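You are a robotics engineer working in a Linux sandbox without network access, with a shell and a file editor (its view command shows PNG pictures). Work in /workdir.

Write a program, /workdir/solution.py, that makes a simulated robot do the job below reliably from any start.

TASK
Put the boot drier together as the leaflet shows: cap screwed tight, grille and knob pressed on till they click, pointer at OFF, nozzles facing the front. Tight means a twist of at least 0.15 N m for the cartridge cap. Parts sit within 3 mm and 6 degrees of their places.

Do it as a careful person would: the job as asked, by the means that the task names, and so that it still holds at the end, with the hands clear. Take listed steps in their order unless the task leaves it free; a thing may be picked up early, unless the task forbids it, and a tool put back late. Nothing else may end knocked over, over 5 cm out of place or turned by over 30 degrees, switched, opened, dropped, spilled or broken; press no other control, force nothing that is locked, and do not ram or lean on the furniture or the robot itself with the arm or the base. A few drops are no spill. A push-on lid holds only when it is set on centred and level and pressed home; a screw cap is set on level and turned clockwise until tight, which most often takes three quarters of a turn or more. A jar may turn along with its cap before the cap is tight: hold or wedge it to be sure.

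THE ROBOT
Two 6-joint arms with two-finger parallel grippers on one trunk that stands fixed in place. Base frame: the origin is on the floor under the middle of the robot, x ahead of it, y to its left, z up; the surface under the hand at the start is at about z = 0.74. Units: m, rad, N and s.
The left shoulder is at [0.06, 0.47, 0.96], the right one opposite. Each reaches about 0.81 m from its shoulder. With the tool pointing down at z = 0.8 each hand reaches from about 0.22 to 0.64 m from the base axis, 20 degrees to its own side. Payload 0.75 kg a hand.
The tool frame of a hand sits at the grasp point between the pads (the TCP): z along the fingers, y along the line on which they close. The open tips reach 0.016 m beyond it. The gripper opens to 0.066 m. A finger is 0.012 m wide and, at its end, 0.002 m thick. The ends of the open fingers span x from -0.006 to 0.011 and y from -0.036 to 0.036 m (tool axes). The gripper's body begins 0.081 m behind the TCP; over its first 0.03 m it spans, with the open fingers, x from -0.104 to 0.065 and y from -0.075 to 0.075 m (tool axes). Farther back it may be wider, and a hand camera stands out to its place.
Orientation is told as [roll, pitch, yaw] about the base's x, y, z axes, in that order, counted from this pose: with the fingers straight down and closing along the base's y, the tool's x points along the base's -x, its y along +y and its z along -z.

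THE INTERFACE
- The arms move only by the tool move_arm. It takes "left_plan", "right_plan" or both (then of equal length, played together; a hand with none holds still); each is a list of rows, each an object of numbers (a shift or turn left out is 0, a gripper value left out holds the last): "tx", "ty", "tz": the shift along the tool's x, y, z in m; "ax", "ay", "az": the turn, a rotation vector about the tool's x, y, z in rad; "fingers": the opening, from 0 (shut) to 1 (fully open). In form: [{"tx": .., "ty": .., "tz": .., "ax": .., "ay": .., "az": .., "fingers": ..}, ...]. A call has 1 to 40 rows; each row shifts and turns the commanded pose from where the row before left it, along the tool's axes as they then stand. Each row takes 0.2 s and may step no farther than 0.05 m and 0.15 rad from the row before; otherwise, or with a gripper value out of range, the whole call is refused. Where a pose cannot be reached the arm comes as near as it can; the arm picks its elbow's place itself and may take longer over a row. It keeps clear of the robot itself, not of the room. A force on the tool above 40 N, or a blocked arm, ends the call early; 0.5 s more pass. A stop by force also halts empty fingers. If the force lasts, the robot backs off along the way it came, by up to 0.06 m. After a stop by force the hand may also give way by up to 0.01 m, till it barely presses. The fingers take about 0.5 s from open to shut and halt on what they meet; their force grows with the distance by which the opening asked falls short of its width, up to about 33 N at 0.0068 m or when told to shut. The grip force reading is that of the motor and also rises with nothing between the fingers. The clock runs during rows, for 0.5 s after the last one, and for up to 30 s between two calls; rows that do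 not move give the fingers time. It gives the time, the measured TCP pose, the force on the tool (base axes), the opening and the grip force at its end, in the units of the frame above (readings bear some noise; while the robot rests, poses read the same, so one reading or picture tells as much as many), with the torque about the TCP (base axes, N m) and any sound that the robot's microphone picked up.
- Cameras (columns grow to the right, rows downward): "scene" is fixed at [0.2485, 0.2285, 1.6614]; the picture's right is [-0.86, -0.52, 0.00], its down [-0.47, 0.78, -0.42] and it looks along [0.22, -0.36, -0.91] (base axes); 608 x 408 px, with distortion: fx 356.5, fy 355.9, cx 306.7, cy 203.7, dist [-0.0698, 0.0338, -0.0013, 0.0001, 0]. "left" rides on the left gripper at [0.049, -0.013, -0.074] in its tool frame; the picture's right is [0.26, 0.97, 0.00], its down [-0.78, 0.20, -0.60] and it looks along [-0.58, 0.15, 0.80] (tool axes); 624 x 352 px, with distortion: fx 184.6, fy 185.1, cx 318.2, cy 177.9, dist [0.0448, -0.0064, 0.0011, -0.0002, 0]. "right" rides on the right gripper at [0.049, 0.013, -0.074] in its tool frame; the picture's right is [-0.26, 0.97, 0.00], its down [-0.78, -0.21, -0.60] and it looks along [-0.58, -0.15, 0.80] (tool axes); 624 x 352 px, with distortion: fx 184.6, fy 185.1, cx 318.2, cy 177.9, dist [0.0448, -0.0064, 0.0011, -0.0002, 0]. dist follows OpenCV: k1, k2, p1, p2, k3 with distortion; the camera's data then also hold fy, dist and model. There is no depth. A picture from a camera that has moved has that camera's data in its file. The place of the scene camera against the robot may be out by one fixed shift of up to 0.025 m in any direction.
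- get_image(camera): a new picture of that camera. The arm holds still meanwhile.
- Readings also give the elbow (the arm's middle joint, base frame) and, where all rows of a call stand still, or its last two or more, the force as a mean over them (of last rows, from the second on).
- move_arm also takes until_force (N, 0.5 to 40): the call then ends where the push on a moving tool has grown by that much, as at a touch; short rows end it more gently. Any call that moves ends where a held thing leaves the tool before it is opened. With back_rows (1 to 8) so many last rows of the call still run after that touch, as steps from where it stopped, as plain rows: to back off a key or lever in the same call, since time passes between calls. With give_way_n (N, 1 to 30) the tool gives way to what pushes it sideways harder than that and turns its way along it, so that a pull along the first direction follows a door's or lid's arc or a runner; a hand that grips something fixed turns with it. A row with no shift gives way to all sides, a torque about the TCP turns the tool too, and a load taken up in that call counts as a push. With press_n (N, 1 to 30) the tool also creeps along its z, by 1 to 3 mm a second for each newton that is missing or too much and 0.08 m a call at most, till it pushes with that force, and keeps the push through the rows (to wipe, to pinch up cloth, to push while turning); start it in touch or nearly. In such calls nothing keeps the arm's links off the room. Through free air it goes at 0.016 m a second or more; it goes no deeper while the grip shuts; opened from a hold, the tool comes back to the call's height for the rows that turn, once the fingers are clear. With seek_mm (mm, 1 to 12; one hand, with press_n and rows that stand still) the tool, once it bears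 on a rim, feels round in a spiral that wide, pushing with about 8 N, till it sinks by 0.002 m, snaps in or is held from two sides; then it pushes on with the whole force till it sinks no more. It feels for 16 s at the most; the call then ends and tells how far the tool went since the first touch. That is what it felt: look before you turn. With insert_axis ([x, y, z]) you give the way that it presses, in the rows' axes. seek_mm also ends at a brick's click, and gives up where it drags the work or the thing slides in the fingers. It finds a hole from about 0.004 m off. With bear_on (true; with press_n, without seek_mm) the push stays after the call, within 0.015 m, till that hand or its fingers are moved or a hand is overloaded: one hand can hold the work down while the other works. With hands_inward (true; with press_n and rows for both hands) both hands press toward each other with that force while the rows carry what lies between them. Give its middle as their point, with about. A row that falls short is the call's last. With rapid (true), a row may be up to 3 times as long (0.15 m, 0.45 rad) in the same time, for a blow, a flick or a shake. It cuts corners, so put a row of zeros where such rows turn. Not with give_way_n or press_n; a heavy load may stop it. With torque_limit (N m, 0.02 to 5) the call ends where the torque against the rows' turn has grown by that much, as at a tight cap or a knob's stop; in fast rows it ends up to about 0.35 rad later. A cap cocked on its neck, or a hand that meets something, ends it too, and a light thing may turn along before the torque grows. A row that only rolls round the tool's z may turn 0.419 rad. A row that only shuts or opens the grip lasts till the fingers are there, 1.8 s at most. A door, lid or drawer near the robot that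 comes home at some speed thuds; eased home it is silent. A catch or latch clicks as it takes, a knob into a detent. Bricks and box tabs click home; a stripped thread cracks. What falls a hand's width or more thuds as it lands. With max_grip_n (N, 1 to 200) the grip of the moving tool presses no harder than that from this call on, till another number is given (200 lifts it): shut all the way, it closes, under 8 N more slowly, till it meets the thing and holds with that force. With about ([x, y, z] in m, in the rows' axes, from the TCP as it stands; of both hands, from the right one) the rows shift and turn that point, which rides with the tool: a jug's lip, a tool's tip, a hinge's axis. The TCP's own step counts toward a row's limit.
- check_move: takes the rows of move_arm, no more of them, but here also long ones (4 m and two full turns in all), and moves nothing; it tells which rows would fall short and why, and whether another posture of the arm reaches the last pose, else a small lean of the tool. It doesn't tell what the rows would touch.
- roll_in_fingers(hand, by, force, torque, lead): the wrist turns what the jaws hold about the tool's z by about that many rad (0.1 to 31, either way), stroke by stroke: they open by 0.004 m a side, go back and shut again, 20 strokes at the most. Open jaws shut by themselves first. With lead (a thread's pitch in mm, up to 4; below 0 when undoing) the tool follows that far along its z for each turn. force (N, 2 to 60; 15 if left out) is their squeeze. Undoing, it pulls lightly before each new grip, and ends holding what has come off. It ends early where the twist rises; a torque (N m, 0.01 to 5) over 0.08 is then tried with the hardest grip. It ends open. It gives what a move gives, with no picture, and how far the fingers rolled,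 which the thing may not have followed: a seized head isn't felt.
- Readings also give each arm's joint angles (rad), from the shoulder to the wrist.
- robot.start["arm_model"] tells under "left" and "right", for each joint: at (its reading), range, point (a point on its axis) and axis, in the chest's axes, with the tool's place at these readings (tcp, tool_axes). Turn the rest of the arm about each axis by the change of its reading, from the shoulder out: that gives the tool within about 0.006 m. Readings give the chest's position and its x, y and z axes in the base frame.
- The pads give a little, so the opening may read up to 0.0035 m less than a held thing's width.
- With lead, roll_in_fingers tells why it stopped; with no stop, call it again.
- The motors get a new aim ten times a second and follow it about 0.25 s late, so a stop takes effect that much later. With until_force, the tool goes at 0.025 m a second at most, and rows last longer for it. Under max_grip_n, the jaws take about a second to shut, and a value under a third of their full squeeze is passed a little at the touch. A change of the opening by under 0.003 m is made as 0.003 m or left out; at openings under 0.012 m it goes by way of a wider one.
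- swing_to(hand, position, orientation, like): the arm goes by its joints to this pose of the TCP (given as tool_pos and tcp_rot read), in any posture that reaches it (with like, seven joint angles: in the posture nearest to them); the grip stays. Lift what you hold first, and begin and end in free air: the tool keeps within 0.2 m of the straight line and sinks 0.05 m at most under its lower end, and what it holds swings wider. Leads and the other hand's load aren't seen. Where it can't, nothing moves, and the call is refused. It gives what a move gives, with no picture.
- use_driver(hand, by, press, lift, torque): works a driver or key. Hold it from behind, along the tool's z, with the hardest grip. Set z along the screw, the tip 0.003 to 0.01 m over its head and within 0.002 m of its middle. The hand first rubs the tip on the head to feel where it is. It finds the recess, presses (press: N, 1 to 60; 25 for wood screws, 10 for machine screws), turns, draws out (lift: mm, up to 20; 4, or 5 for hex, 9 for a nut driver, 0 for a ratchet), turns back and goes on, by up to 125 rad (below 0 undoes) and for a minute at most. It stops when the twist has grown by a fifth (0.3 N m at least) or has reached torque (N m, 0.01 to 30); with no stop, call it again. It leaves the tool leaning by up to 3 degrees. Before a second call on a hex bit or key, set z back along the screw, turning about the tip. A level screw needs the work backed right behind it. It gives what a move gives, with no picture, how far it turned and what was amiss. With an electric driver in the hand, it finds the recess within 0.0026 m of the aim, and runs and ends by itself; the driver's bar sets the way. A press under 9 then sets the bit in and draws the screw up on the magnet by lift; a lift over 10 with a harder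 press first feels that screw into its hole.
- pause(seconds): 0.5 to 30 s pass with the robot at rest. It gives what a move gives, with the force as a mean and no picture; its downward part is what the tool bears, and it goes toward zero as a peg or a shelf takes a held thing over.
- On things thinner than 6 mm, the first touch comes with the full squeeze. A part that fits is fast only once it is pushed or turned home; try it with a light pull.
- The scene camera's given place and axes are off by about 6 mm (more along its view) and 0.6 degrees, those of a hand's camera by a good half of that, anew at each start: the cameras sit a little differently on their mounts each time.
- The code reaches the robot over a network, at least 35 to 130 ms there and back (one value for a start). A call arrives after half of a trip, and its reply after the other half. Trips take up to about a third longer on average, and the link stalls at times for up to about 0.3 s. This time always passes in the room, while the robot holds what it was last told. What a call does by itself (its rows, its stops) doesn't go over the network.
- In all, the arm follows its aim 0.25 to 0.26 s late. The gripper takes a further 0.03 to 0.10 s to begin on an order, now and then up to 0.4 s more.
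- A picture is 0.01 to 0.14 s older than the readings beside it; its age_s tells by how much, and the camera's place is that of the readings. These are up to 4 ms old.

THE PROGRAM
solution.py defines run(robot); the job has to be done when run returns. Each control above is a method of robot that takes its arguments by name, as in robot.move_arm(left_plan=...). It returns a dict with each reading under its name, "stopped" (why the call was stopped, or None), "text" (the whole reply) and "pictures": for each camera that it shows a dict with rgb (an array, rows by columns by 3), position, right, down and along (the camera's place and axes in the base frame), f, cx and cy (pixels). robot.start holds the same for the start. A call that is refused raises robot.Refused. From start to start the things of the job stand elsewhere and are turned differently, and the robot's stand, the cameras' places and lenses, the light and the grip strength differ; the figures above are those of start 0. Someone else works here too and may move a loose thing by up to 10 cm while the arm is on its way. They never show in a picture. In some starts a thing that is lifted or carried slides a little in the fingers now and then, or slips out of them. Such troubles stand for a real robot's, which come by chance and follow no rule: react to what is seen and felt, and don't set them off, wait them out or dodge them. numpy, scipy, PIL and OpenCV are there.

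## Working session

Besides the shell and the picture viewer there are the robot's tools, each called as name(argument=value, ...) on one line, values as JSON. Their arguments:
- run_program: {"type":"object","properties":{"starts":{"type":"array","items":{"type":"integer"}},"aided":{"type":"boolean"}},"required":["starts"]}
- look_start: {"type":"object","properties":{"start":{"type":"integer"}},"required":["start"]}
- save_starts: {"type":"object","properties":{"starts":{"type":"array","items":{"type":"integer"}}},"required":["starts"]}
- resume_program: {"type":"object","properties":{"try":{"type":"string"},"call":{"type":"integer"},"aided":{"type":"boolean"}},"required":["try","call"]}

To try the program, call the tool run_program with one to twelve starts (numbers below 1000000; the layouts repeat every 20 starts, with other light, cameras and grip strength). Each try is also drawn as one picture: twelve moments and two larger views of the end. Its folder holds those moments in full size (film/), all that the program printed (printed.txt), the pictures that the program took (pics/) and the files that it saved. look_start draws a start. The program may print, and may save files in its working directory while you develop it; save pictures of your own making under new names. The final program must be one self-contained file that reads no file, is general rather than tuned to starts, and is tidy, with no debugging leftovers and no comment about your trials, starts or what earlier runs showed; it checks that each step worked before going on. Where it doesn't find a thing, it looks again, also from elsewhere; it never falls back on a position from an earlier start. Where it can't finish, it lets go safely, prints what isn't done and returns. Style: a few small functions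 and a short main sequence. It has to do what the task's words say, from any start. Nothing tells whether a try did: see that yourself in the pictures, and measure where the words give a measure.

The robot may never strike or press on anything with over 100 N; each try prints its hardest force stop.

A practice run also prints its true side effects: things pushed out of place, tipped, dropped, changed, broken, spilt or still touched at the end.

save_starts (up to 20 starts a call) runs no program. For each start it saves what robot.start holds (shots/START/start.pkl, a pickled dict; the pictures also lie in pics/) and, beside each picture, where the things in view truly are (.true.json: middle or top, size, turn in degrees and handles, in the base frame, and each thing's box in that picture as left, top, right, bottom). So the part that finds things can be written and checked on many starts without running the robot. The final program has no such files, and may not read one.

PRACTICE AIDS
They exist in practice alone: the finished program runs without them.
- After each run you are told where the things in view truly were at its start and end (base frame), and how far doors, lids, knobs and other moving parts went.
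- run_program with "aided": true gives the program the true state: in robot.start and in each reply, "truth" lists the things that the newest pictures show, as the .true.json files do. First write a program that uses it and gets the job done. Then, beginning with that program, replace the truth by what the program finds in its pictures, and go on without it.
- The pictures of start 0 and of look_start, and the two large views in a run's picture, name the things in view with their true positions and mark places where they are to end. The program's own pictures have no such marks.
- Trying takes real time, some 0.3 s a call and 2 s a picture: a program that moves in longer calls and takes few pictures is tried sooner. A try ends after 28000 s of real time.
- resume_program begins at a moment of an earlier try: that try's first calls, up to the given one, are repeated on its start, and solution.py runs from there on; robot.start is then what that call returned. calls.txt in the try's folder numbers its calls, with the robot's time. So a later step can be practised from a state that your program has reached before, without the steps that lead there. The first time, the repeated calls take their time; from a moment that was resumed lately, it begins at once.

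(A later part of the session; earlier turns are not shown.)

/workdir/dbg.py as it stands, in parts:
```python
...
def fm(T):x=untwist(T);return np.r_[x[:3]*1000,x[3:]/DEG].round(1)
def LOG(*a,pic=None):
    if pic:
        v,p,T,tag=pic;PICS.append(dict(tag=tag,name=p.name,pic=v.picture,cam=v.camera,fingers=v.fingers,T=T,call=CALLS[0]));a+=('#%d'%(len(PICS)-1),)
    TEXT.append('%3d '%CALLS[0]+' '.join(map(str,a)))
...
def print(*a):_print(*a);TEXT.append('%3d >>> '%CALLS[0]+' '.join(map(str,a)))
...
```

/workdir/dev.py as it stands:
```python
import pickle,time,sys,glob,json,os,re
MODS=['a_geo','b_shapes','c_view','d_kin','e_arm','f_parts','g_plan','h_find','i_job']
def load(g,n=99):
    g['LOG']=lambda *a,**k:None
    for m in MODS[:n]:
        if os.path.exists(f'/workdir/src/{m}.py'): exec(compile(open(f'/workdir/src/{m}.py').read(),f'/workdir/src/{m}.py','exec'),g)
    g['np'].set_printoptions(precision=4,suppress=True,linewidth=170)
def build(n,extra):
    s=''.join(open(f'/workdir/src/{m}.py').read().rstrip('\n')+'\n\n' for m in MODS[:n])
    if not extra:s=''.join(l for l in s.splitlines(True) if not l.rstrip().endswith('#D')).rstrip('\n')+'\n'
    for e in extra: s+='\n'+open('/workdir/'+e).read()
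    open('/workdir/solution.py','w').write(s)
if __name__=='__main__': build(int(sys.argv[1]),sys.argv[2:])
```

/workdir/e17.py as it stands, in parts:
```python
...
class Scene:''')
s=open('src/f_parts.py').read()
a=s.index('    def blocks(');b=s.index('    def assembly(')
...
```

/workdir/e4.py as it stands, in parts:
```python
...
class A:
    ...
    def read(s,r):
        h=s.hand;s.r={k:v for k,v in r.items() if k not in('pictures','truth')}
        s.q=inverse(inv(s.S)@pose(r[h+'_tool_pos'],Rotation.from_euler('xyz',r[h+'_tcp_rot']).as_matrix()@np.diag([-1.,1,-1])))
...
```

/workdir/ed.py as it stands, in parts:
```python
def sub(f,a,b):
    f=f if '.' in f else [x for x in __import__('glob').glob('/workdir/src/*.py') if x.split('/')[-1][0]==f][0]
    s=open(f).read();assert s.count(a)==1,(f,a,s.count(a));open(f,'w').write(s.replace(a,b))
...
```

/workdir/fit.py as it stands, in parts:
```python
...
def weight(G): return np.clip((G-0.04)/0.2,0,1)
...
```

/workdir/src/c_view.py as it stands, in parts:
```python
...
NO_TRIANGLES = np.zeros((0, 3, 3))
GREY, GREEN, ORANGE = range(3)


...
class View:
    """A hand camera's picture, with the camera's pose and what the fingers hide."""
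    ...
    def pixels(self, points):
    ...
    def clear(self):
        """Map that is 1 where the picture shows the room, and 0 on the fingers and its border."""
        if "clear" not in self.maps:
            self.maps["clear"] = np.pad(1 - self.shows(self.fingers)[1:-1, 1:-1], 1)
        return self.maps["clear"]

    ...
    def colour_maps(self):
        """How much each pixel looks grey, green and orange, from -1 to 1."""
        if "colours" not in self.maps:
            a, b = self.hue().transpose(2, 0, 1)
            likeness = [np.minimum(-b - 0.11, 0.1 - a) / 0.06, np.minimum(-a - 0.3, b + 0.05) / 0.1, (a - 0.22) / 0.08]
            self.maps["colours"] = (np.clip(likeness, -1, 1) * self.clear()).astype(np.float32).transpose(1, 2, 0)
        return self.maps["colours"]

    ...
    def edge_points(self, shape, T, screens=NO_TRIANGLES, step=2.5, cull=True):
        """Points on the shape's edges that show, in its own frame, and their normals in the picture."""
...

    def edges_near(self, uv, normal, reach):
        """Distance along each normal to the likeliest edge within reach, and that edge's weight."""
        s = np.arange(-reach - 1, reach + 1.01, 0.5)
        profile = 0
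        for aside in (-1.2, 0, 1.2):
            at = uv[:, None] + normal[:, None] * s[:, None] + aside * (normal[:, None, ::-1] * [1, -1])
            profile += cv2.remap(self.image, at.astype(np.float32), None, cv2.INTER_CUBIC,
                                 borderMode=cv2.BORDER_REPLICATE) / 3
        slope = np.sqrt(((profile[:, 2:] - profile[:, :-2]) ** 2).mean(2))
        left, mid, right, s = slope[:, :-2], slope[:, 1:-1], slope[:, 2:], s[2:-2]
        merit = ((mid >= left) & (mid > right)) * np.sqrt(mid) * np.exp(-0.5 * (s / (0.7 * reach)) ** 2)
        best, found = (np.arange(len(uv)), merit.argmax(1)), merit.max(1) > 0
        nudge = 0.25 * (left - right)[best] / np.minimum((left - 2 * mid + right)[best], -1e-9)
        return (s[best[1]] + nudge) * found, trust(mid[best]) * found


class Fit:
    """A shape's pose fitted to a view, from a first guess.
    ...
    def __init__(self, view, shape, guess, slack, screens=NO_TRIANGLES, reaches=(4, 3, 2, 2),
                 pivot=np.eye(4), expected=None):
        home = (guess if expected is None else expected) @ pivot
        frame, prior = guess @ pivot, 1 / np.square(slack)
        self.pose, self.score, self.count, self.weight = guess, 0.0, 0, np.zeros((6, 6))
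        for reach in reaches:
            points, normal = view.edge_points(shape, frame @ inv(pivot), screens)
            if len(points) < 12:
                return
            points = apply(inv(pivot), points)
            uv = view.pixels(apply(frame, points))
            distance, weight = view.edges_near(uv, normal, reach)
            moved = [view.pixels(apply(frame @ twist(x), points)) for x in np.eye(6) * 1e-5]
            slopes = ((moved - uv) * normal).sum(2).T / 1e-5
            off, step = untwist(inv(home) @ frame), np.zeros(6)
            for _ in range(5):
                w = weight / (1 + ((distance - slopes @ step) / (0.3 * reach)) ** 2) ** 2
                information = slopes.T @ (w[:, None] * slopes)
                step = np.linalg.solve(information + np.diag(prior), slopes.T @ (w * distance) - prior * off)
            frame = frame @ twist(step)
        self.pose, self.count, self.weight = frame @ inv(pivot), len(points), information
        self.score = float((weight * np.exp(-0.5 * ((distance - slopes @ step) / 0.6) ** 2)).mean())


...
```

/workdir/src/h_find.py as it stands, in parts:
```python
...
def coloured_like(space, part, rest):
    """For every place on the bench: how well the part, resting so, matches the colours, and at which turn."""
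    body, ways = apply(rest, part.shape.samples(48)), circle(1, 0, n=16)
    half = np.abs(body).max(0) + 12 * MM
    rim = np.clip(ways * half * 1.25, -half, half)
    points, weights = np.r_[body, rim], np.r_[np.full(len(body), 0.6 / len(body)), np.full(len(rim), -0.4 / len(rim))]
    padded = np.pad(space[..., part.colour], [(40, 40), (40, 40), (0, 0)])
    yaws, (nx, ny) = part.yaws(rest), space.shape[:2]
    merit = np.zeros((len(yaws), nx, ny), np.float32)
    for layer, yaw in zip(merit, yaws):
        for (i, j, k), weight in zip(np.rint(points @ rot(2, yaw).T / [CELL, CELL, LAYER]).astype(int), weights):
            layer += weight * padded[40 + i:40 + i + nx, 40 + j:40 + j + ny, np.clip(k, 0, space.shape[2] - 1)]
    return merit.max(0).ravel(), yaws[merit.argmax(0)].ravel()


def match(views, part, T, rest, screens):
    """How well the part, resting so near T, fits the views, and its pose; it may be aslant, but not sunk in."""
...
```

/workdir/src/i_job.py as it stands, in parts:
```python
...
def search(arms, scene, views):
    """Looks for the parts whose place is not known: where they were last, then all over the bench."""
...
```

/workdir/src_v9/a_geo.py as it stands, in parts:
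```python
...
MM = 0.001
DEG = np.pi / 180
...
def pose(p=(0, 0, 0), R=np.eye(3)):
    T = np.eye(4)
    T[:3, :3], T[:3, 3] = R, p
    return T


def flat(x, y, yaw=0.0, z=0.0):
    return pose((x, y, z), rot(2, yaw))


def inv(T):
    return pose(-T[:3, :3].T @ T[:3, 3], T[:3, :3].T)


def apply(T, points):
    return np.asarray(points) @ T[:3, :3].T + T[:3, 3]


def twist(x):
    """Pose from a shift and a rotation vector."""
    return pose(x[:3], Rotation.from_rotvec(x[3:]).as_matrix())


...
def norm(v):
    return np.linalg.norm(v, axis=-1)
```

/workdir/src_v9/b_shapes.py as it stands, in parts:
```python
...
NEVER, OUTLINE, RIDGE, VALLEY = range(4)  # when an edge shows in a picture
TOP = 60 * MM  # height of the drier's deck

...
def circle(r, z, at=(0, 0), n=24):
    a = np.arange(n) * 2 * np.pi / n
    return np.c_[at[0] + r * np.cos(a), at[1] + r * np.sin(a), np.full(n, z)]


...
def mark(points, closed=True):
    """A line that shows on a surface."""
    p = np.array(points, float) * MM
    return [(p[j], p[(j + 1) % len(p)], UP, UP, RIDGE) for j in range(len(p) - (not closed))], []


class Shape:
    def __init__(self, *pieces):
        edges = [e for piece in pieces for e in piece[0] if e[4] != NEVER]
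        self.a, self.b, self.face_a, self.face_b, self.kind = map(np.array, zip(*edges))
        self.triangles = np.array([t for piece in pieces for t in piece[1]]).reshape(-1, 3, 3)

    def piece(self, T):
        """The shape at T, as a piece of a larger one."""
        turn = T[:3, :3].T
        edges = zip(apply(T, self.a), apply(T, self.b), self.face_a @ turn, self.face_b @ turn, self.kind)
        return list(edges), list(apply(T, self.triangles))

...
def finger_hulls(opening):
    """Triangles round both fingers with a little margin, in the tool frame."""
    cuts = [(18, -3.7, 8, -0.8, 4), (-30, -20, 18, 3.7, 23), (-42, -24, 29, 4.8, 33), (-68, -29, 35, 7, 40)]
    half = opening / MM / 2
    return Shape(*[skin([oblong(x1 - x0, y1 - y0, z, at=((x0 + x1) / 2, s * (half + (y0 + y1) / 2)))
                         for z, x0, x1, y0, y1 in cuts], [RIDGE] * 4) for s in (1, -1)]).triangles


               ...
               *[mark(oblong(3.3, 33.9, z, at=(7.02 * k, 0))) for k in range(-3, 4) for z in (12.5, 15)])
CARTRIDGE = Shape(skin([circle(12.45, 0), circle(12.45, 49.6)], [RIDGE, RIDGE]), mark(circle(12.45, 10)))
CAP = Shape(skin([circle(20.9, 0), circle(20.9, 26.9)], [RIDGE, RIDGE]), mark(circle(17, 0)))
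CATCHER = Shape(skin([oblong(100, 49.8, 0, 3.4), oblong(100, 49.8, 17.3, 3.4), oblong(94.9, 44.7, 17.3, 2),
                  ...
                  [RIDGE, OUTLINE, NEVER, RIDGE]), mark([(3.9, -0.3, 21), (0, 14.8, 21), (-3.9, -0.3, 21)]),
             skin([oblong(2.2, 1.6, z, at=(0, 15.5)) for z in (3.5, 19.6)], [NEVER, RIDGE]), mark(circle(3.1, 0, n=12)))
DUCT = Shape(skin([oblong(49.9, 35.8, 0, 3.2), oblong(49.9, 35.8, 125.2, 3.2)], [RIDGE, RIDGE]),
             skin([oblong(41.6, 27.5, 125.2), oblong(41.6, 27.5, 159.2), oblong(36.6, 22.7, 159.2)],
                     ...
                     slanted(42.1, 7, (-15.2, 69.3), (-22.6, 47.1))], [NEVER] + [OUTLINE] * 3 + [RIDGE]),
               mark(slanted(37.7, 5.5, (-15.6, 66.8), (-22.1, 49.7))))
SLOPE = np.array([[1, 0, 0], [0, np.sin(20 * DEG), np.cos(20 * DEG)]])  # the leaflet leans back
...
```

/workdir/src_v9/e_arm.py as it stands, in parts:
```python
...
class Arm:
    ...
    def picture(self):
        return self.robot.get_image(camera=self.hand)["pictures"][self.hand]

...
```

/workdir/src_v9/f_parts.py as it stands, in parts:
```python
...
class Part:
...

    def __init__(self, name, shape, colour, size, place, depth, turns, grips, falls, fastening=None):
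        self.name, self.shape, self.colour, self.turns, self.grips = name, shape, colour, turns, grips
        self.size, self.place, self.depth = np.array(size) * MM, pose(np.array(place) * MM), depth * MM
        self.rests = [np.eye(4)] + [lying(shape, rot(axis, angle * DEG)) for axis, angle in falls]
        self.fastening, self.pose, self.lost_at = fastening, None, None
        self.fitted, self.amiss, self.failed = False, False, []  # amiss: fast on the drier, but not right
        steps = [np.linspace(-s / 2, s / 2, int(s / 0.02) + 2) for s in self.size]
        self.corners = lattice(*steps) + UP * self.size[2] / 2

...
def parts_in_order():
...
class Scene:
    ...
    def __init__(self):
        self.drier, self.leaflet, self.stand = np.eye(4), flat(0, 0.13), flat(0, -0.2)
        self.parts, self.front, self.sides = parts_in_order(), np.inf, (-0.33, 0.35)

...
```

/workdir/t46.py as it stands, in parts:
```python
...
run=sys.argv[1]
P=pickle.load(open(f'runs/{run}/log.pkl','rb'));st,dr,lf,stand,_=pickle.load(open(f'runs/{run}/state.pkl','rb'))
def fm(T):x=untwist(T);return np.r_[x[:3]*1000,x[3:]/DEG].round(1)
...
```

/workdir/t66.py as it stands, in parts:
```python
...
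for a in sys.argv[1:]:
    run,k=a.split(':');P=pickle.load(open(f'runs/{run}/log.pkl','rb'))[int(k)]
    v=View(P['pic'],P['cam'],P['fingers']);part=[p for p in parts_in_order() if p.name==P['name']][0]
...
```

View /workdir/v/a.png

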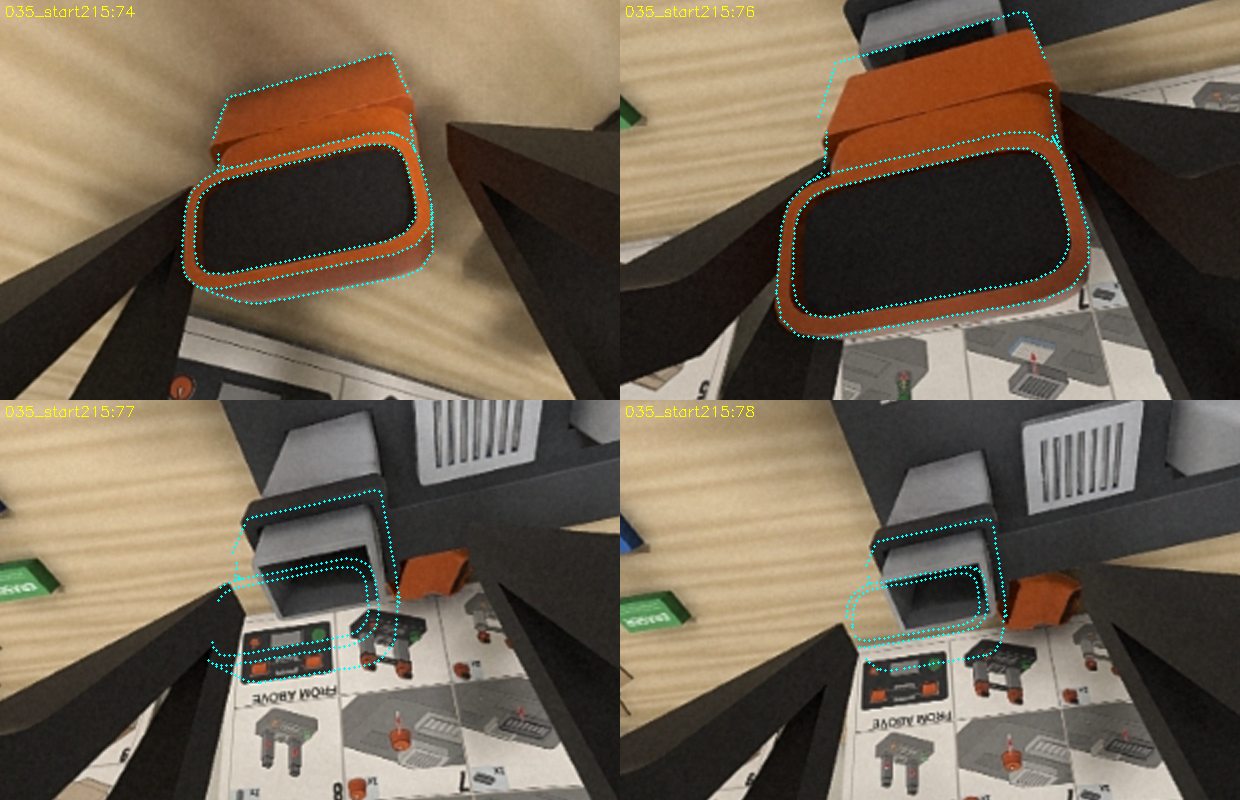

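```bash
cd /workdir && cat > t67.py <<'EOF'
import glob,re,collections,numpy as np
np.set_printoptions(precision=2,suppress=True,linewidth=170)
A=collections.defaultdict(list);H=collections.defaultdict(list);S=collections.defaultdict(list);TH=[]
for f in sorted(glob.glob('runs/0*/log.txt')):
    run=f.split('/')[1];name=None
    if run[:3] in('032','033','029','030'):pass
    L=open(f).read().split('\n')
    for i,l in enumerate(L):
        m=re.match(r' *\d+ (\w[a-z ]*) (left|right) angle',l)
        if m and 'on top' not in l:name=m[1]
        m=re.search(r'after ([\d.]+) (\d+) .*other ([\d.]+) (\d+).*#(\d+)',l)
        if m:A[name].append((max(float(m[1]),float(m[3]) if float(m[3])>float(m[1])+.1 else 0),run+':'+m[5]))
        m=re.search(r'held ([\d.]+) (\d+) .*slid ([\d.]+) (\d+).*#(\d+)',l)
        if m:H[name].append((max(float(m[1]),float(m[3]) if float(m[3])>float(m[1])+.06 else 0),run+':'+m[5]))
        m=re.search(r'seek \[(.*)\]',l)
        if m:
            x=np.array(m[1].split(),float)
            if x[2]<-2.5:S[name].append((round(float(np.hypot(*x[:2])),1),run+':'+l.split()[0]))
        if 'thud' in l:TH.append((run,name,l.split()[0],[x.strip()[:70] for x in L[i+1:i+14] if '>>>' in x][:1]))
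for t,D in(('after',A),('held',H)):
    print(t)
    for n,v in D.items():
        v.sort();print('  ',n,len(v),np.percentile([a for a,_ in v],[2,10,50]),[(a,b[:3]+'/'+b[9:]) for a,b in v[:5]])
print('seek')
for n,v in S.items():
    v.sort(reverse=True);print('  ',n,len(v),[(a,b[:3]+'/'+b[9:]) for a,b in v[:5]])
print(len(TH));[print(t) for t in TH if t[0][:3] in('025','028','031','034','035')]
EOF
python3 t67.py; ls runs | cut -c1-3 | uniq -c
```

```text
after
   filter 78 [0.66 0.76 0.84] [(0.51, '029/149:11'), (0.62, '029/161:6'), (0.7, '031/181:6'), (0.7, '034/207:6'), (0.73, '028/147:6')]
   grille 100 [0.39 0.71 0.9 ] [(0.35, '031/179:17'), (0.38, '031/179:18'), (0.39, '031/179:15'), (0.41, '031/179:16'), (0.51, '029/161:86')]
   cartridge 79 [0.69 0.8  0.9 ] [(0.57, '029/150:37'), (0.68, '029/153:50'), (0.69, '029/153:49'), (0.72, '029/148:37'), (0.77, '028/147:30')]
   cap 70 [0.82 0.87 0.89] [(0.6, '029/144:46'), (0.82, '028/147:37'), (0.83, '025/126:37'), (0.84, '025/120:44'), (0.84, '025/127:35')]
   drip catcher 65 [0.5  0.59 0.81] [(0.49, '034/207:43'), (0.5, '034/207:44'), (0.51, '032/187:39'), (0.52, '035/214:35'), (0.55, '031/181:41')]
   knob 138 [0.7  0.74 0.82] [(0.67, '032/187:69'), (0.68, '033/197:52'), (0.69, '034/202:45'), (0.7, '034/202:46'), (0.7, '034/202:58')]
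   air duct 115 [0.6  0.65 0.73] [(0.57, '033/197:59'), (0.58, '032/187:76'), (0.6, '028/147:64'), (0.6, '034/207:61'), (0.61, '025/122:62')]
   brace 56 [0.56 0.6  0.68] [(0.55, '035/214:72'), (0.56, '033/197:84'), (0.56, '034/207:75'), (0.57, '032/187:90'), (0.59, '025/134:72')]
   shoe nozzle 114 [0.59 0.66 0.78] [(0.45, '035/215:77'), (0.46, '035/215:78'), (0.59, '035/213:74'), (0.6, '033/192:96'), (0.61, '028/147:98')]
held
   filter 158 [0.59 0.7  0.81] [(0.55, '029/149:9'), (0.56, '029/149:10'), (0.59, '031/166:4'), (0.59, '031/166:5'), (0.62, '028/146:5')]
   grille 252 [0.54 0.7  0.85] [(0.44, '029/161:29'), (0.53, '029/161:65'), (0.53, '029/161:92'), (0.54, '029/161:27'), (0.54, '029/161:75')]
   cartridge 153 [0.65 0.7  0.76] [(0.35, '029/150:34'), (0.46, '029/150:35'), (0.48, '029/150:36'), (0.65, '030/154:49'), (0.66, '028/143:24')]
   cap 266 [0.53 0.65 0.73] [(0.31, '029/150:44'), (0.48, '029/153:145'), (0.49, '029/149:129'), (0.49, '029/153:90'), (0.5, '029/153:101')]
   air duct 244 [0.6  0.62 0.69] [(0.56, '031/181:63'), (0.56, '035/214:50'), (0.57, '031/181:64'), (0.58, '025/134:50'), (0.59, '028/158:50')]
   drip catcher 131 [0.53 0.55 0.63] [(0.48, '033/197:39'), (0.51, '033/197:40'), (0.53, '031/162:43'), (0.53, '033/193:48'), (0.53, '035/210:33')]
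   knob 313 [0.62 0.71 0.78] [(0.49, '033/191:46'), (0.55, '034/202:43'), (0.58, '034/202:44'), (0.59, '034/202:42'), (0.6, '034/202:41')]
   brace 142 [0.57 0.61 0.68] [(0.54, '033/197:82'), (0.56, '033/197:83'), (0.57, '025/126:73'), (0.57, '028/147:77'), (0.57, '031/181:77')]
   shoe nozzle 251 [0.55 0.6  0.69] [(0.44, '030/154:128'), (0.51, '030/154:140'), (0.54, '035/215:75'), (0.55, '031/179:96'), (0.55, '033/197:96')]
seek
   filter 24 [(2.1, '028/142:55'), (1.4, '035/215:55'), (1.3, '031/179:55'), (1.3, '030/160:55'), (1.1, '035/213:52')]
   cap 15 [(7.1, '028/146:149'), (6.9, '025/127:173'), (2.9, '025/120:198'), (2.6, '035/213:135'), (2.2, '032/187:163')]
   drip catcher 20 [(1.6, '031/169:181'), (1.4, '031/164:201'), (1.3, '035/212:190'), (1.3, '033/191:184'), (1.2, '035/219:182')]
   air duct 29 [(10.5, '034/208:277'), (9.9, '031/169:249'), (9.1, '033/196:358'), (8.4, '034/201:299'), (7.9, '031/167:310')]
   grille 26 [(5.7, '029/161:135'), (3.1, '029/161:207'), (2.5, '032/183:130'), (2.2, '028/155:100'), (2.1, '028/143:98')]
   knob 30 [(3.3, '031/162:262'), (2.4, '035/212:219'), (2.4, '035/211:206'), (1.4, '034/209:207'), (0.9, '033/190:312')]
   cartridge 16 [(6.3, '029/150:157'), (4.9, '031/179:162'), (3.8, '035/215:131'), (3.1, '029/153:275'), (2.9, '030/157:127')]
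   shoe nozzle 11 [(11.2, '035/215:346'), (10.3, '032/187:494'), (8.5, '028/155:418'), (8.4, '035/211:405'), (8.2, '035/216:358')]
   brace 4 [(7.4, '035/211:350'), (4.3, '034/202:417'), (3.1, '034/207:354'), (2.3, '034/203:307')]
15
('035_start215', 'shoe nozzle', '349', [])
('035_start218', 'shoe nozzle', '401', ['401 >>> Trying again: the shoe nozzle is not in the fingers'])
     10 025
      1 026
      1 027
      8 028
      8 029
      6 030
     10 031
      8 032
      8 033
     10 034
     10 035
```

```bash
cd /workdir && cat > t68.py <<'EOF'
from dev import *
load(globals(),9)
exec(open('dbg.py').read().split('def LOG')[0])
def get(a):
    run,k=a.split(':');P=pickle.load(open(f'runs/{run}/log.pkl','rb'))[int(k)]
    st=pickle.load(open(f'runs/{run}/state.pkl','rb'))[0]
    return P,View(P['pic'],P['cam'],P['fingers'],st[0]['wood']),[p for p in parts_in_order() if p.name==P['name']][0]
def draw(v,shape,T,txt):
    im=cv2.resize(np.asarray(v.picture['rgb']),None,fx=2,fy=2,interpolation=cv2.INTER_CUBIC)
    pts,_=v.edge_points(shape,T);uv=v.pixels(apply(T,pts))*2+0.5
    for u in uv: cv2.circle(im,tuple(map(int,np.rint(u))),1,(0,255,255),-1)
    c=np.clip(uv.mean(0),[310,200],[1248-310,704-200]).astype(int)
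    im=im[c[1]-200:c[1]+200,c[0]-310:c[0]+310].copy();cv2.putText(im,txt,(4,16),0,0.5,(255,255,0));return im
def save(out):
    if len(out)%2:out.append(out[0]*0)
    cv2.imwrite('v/a.png',np.vstack([np.hstack(out[i:i+2]) for i in range(0,len(out),2)])[...,::-1])
if __name__=='__main__':
    out=[]
    for a in sys.argv[1:]:
        P,v,part=get(a);T=P['T'];pinch=flat(0,0,90*DEG)@pose((0,0,.0125))
        R=[];rng=np.random.default_rng(0)
        for k in range(250):
            x=rng.normal(size=6)*[.004,.002,.004,.04,.15,.04]
            f=Fit(v,part.shape,T@pinch@twist(x)@inv(pinch),[.006,.003,.006,.06,.2,.06],pivot=pinch,reaches=(8,6,4,3,2,2))
            R.append((f.score,f.count,f.pose))
        R.sort(key=lambda r:-r[0])
        for s,c,F in R[:40:6]:print(a,'%.2f'%s,c,fm(inv(T@pinch)@F@pinch))
        out.append(draw(v,part.shape,R[0][2],a))
    save(out)
EOF
python3 t68.py 035_start215:75 035_start215:76
```

```text
035_start215:75 0.56 472 [ 2.2  0.9  1.4  0.9 -3.3  0.6]
035_start215:75 0.54 408 [ 0.6  0.1 -1.3  2.2  1.4  1.3]
035_start215:75 0.47 411 [ 2.4  0.3  1.5  2.3 -0.   1.8]
035_start215:75 0.45 375 [ 2.2  0.1 -5.2  0.1  2.1 -2.1]
035_start215:75 0.44 377 [ 2.8 -3.5 -5.8  1.2  2.4  1. ]
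035_start215:75 0.42 406 [-0.3 -0.6 -1.9  2.8  4.1 -3.6]
035_start215:75 0.40 431 [-0.8  1.2  1.6  1.9  2.2 -0.9]
035_start215:76 0.56 469 [ 2.9  1.1  1.9  1.1 -4.4  0.9]
035_start215:76 0.55 414 [-0.  -0.1 -0.  -0.1  0.1 -0.2]
035_start215:76 0.49 372 [ 2.8  0.8 -5.8  0.1  2.6 -0.2]
035_start215:76 0.47 368 [ 2.9  0.6 -6.   1.8  2.7  1.8]
035_start215:76 0.43 429 [-4.2  1.9 -0.3  1.7  4.7  2.3]
035_start215:76 0.43 410 [ 0.3 -1.  -0.4  1.2  2.9  0.2]
035_start215:76 0.42 480 [ 4.8 -1.   4.5  1.3 -8.7  1.3]
```

View /workdir/v/a.png

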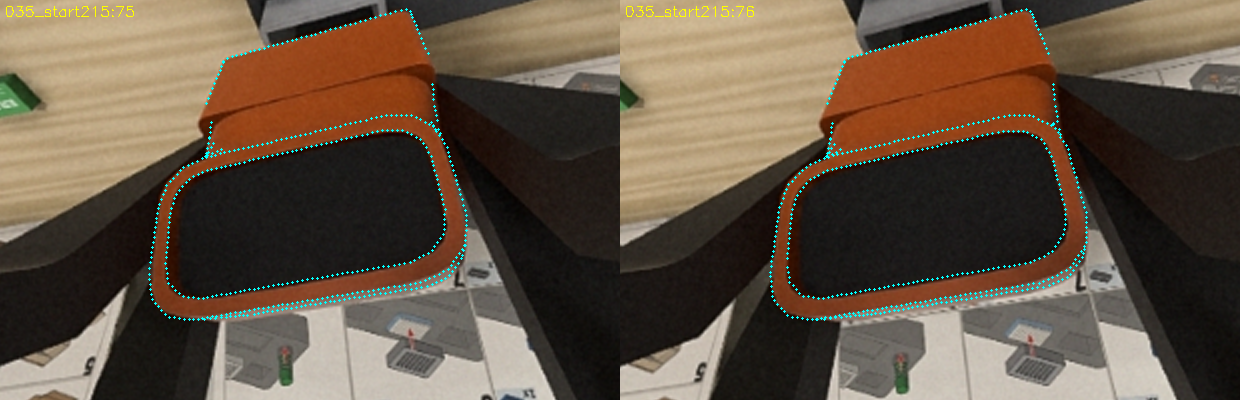

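```bash
cd /workdir && cp -r src src_v10 && cat > e37.py <<'EOF'
from ed import *
sub('c','GREY, GREEN, ORANGE = range(3)\n','')
sub('b','''TOP = 60 * MM''','''GREY, GREEN, ORANGE = range(3)
TOP = 60 * MM''')
sub('b','''    def __init__(self, *pieces):
        edges = [e for piece in pieces for e in piece[0] if e[4] != NEVER]
''','''    def __init__(self, *pieces, colour=GREY):
        self.colour = colour
        edges = [e for piece in pieces for e in piece[0] if e[4] != NEVER]
''')
sub('b','mark(circle(12.45, 10)))','mark(circle(12.45, 10)), colour=GREEN)')
sub('b','mark(circle(17, 0)))','mark(circle(17, 0)), colour=GREEN)')
sub('b',''' [NEVER, RIDGE]), mark(circle(3.1, 0, n=12)))''',''' [NEVER, RIDGE]),
             mark(circle(3.1, 0, n=12)), colour=ORANGE)''')
sub('b','(-22.1, 49.7))))','(-22.1, 49.7))), colour=ORANGE)')
sub('f','''    def __init__(self, name, shape, colour, size, place, depth, turns, grips, falls, fastening=None):
        self.name, self.shape, self.colour, self.turns, self.grips = name, shape, colour, turns, grips
''','''    def __init__(self, name, shape, size, place, depth, turns, grips, falls, fastening=None):
        self.name, self.shape, self.turns, self.grips = name, shape, turns, grips
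''')
import re
s=open('src/f_parts.py').read();s=re.sub(r'(Part\("[a-z ]+", [A-Z]+), (GREY|GREEN|ORANGE),',r'\1,',s);open('src/f_parts.py','w').write(s)
s=open('src/h_find.py').read();s=s.replace('part.colour','part.shape.colour');open('src/h_find.py','w').write(s)
sub('c','''    def edges_near(self, uv, normal, reach):
        """Distance along each normal to the likeliest edge within reach, and that edge's weight."""
        s = np.arange(-reach - 1, reach + 1.01, 0.5)
        profile = 0
        for aside in (-1.2, 0, 1.2):
            at = uv[:, None] + normal[:, None] * s[:, None] + aside * (normal[:, None, ::-1] * [1, -1])
            profile += cv2.remap(self.image, at.astype(np.float32), None, cv2.INTER_CUBIC,
                                 borderMode=cv2.BORDER_REPLICATE) / 3
        slope = np.sqrt(((profile[:, 2:] - profile[:, :-2]) ** 2).mean(2))
        left, mid, right, s = slope[:, :-2], slope[:, 1:-1], slope[:, 2:], s[2:-2]
        merit = ((mid >= left) & (mid > right)) * np.sqrt(mid) * np.exp(-0.5 * (s / (0.7 * reach)) ** 2)
''','''    def bordering(self, colour):
        """Map that is 1 where the edge of a thing of that colour may lie."""
        if ("bordering", colour) not in self.maps:
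            coloured = (self.colour_maps()[..., colour] > GATE) * self.clear() + (colour == GREY)
            self.maps["bordering", colour] = cv2.dilate(coloured.clip(0, 1), np.ones((GSZ, GSZ)))
        return self.maps["bordering", colour]

    def edges_near(self, uv, normal, reach, colour):
        """Distance along each normal to the likeliest edge of that colour within reach, and that edge's weight."""
        def along(image, aside=0.0):
            at = uv[:, None] + normal[:, None] * s[:, None] + aside * (normal[:, None, ::-1] * [1, -1])
            return cv2.remap(image, at.astype(np.float32), None, cv2.INTER_CUBIC, borderMode=cv2.BORDER_REPLICATE)

        s = np.arange(-reach - 1, reach + 1.01, 0.5)
        profile = sum(along(self.image, aside) for aside in (-1.2, 0, 1.2)) / 3
        possible = along(self.bordering(colour))[:, 2:-2] > 0.5
        slope = np.sqrt(((profile[:, 2:] - profile[:, :-2]) ** 2).mean(2))
        left, mid, right, s = slope[:, :-2], slope[:, 1:-1], slope[:, 2:], s[2:-2]
        merit = (possible & (mid >= left) & (mid > right)) * np.sqrt(mid) * np.exp(-0.5 * (s / (0.7 * reach)) ** 2)
''')
sub('c','view.edges_near(uv, normal, reach)','view.edges_near(uv, normal, reach, shape.colour)')
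EOF
python3 e37.py; cat > t69.py <<'EOF'
from dev import *
load(globals(),9)
exec(open('dbg.py').read().split('def LOG')[0])
import collections
PARTS={p.name:p for p in parts_in_order()}
R=collections.defaultdict(list)
for f in sorted(glob.glob('runs/0*/log.pkl')):
    run=f.split('/')[1]
    if run[:3] not in('028','031','034','035'):continue
    st=pickle.load(open(f'runs/{run}/state.pkl','rb'))[0]
    for k,P in enumerate(pickle.load(open(f,'rb'))):
        part=PARTS[P['name']]
        if part.shape.colour==GREY or P['tag']=='find' or (P['tag']=='sight' and k%3):continue
        # which arm: nearest wood by camera side is not logged, take both and keep the matching one
        a=min(st,key=lambda a:abs(a['eye'][1,3]-(-1 if P['pic'].get('camera',None)=='left' else 1)*.013)) if 'camera' in P['pic'] else None
        if a is None:
            fm_=P['fingers'].reshape(-1,3).mean(0)
            a=min(st,key=lambda a:norm(apply(inv(a['eye']),finger_hulls(.04)).reshape(-1,3).mean(0)-fm_))
        row=[]
        for GATE,GSZ in((-2,5),(0,5),(-0.5,5),(-0.5,3)):
            v=View(P['pic'],P['cam'],P['fingers'],a['wood'])
            F=Fit(v,part.shape,P['T'],[.001]*3+[.02]*3,reaches=(3,2,2));row.append(F.score)
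        R[P['name'],P['tag']].append((row,run[:3]+'/'+run[9:]+':%d'%k))
np.set_printoptions(precision=2)
for key,v in sorted(R.items()):
    X=np.array([r for r,_ in v]);D=X[:,1:]-X[:,:1]
    print(key,len(v),'med',np.median(X,0),'min',X.min(0),'worst drop',D.min(0),[v[i][1] for i in np.argsort(D[:,1])[:3]])
EOF
time python3 t69.py
```

```text
('cap', 'after') 37 med [0.89 0.89 0.89 0.89] min [0.83 0.83 0.83 0.83] worst drop [ 0.  0. -0.] ['028/140:41', '028/142:29', '028/143:33']
('cap', 'held') 80 med [0.64 0.63 0.64 0.62] min [0.53 0.52 0.52 0.5 ] worst drop [-0.06 -0.03 -0.11] ['034/200:32', '028/140:33', '028/140:39']
('cap', 'sight') 54 med [0.85 0.79 0.83 0.75] min [0.78 0.65 0.71 0.65] worst drop [-0.16 -0.08 -0.17] ['035/212:24', '028/142:24', '035/210:24']
('cartridge', 'after') 38 med [0.68 0.54 0.55 0.54] min [0.43 0.4  0.4  0.4 ] worst drop [-0.16 -0.15 -0.18] ['035/214:21', '028/155:27', '031/168:20']
('cartridge', 'held') 74 med [0.71 0.71 0.71 0.69] min [0.52 0.52 0.53 0.51] worst drop [-0.03 -0.03 -0.06] ['034/208:19', '035/211:19', '034/208:20']
('cartridge', 'sight') 60 med [0.78 0.77 0.78 0.72] min [0.44 0.39 0.39 0.36] worst drop [-0.1  -0.04 -0.11] ['035/217:18', '031/179:27', '031/168:15']
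('knob', 'after') 84 med [0.82 0.82 0.82 0.81] min [0.68 0.68 0.68 0.67] worst drop [-0.04 -0.02 -0.03] ['031/162:53', '028/158:44', '031/163:50']
('knob', 'held') 187 med [0.69 0.69 0.69 0.65] min [0.38 0.33 0.38 0.31] worst drop [-0.08 -0.04 -0.1 ] ['034/204:41', '031/164:43', '034/204:40']
('knob', 'sight') 65 med [0.84 0.83 0.83 0.83] min [0.62 0.61 0.6  0.6 ] worst drop [-0.03 -0.03 -0.06] ['034/202:39', '034/205:39', '034/204:39']
('shoe nozzle', 'after') 76 med [0.78 0.78 0.78 0.78] min [0.27 0.03 0.04 0.03] worst drop [-0.45 -0.45 -0.45] ['035/215:78', '035/215:77', '035/213:74']
('shoe nozzle', 'held') 160 med [0.51 0.49 0.49 0.48] min [0.22 0.13 0.13 0.12] worst drop [-0.21 -0.21 -0.22] ['035/210:84', '035/210:85', '035/211:95']
('shoe nozzle', 'sight') 123 med [0.79 0.79 0.79 0.79] min [0.56 0.56 0.56 0.55] worst drop [-0.02 -0.01 -0.07] ['034/202:99', '028/155:84', '031/165:69']
real	1m40.364s
user	1m27.676s
sys	0m7.990s
```

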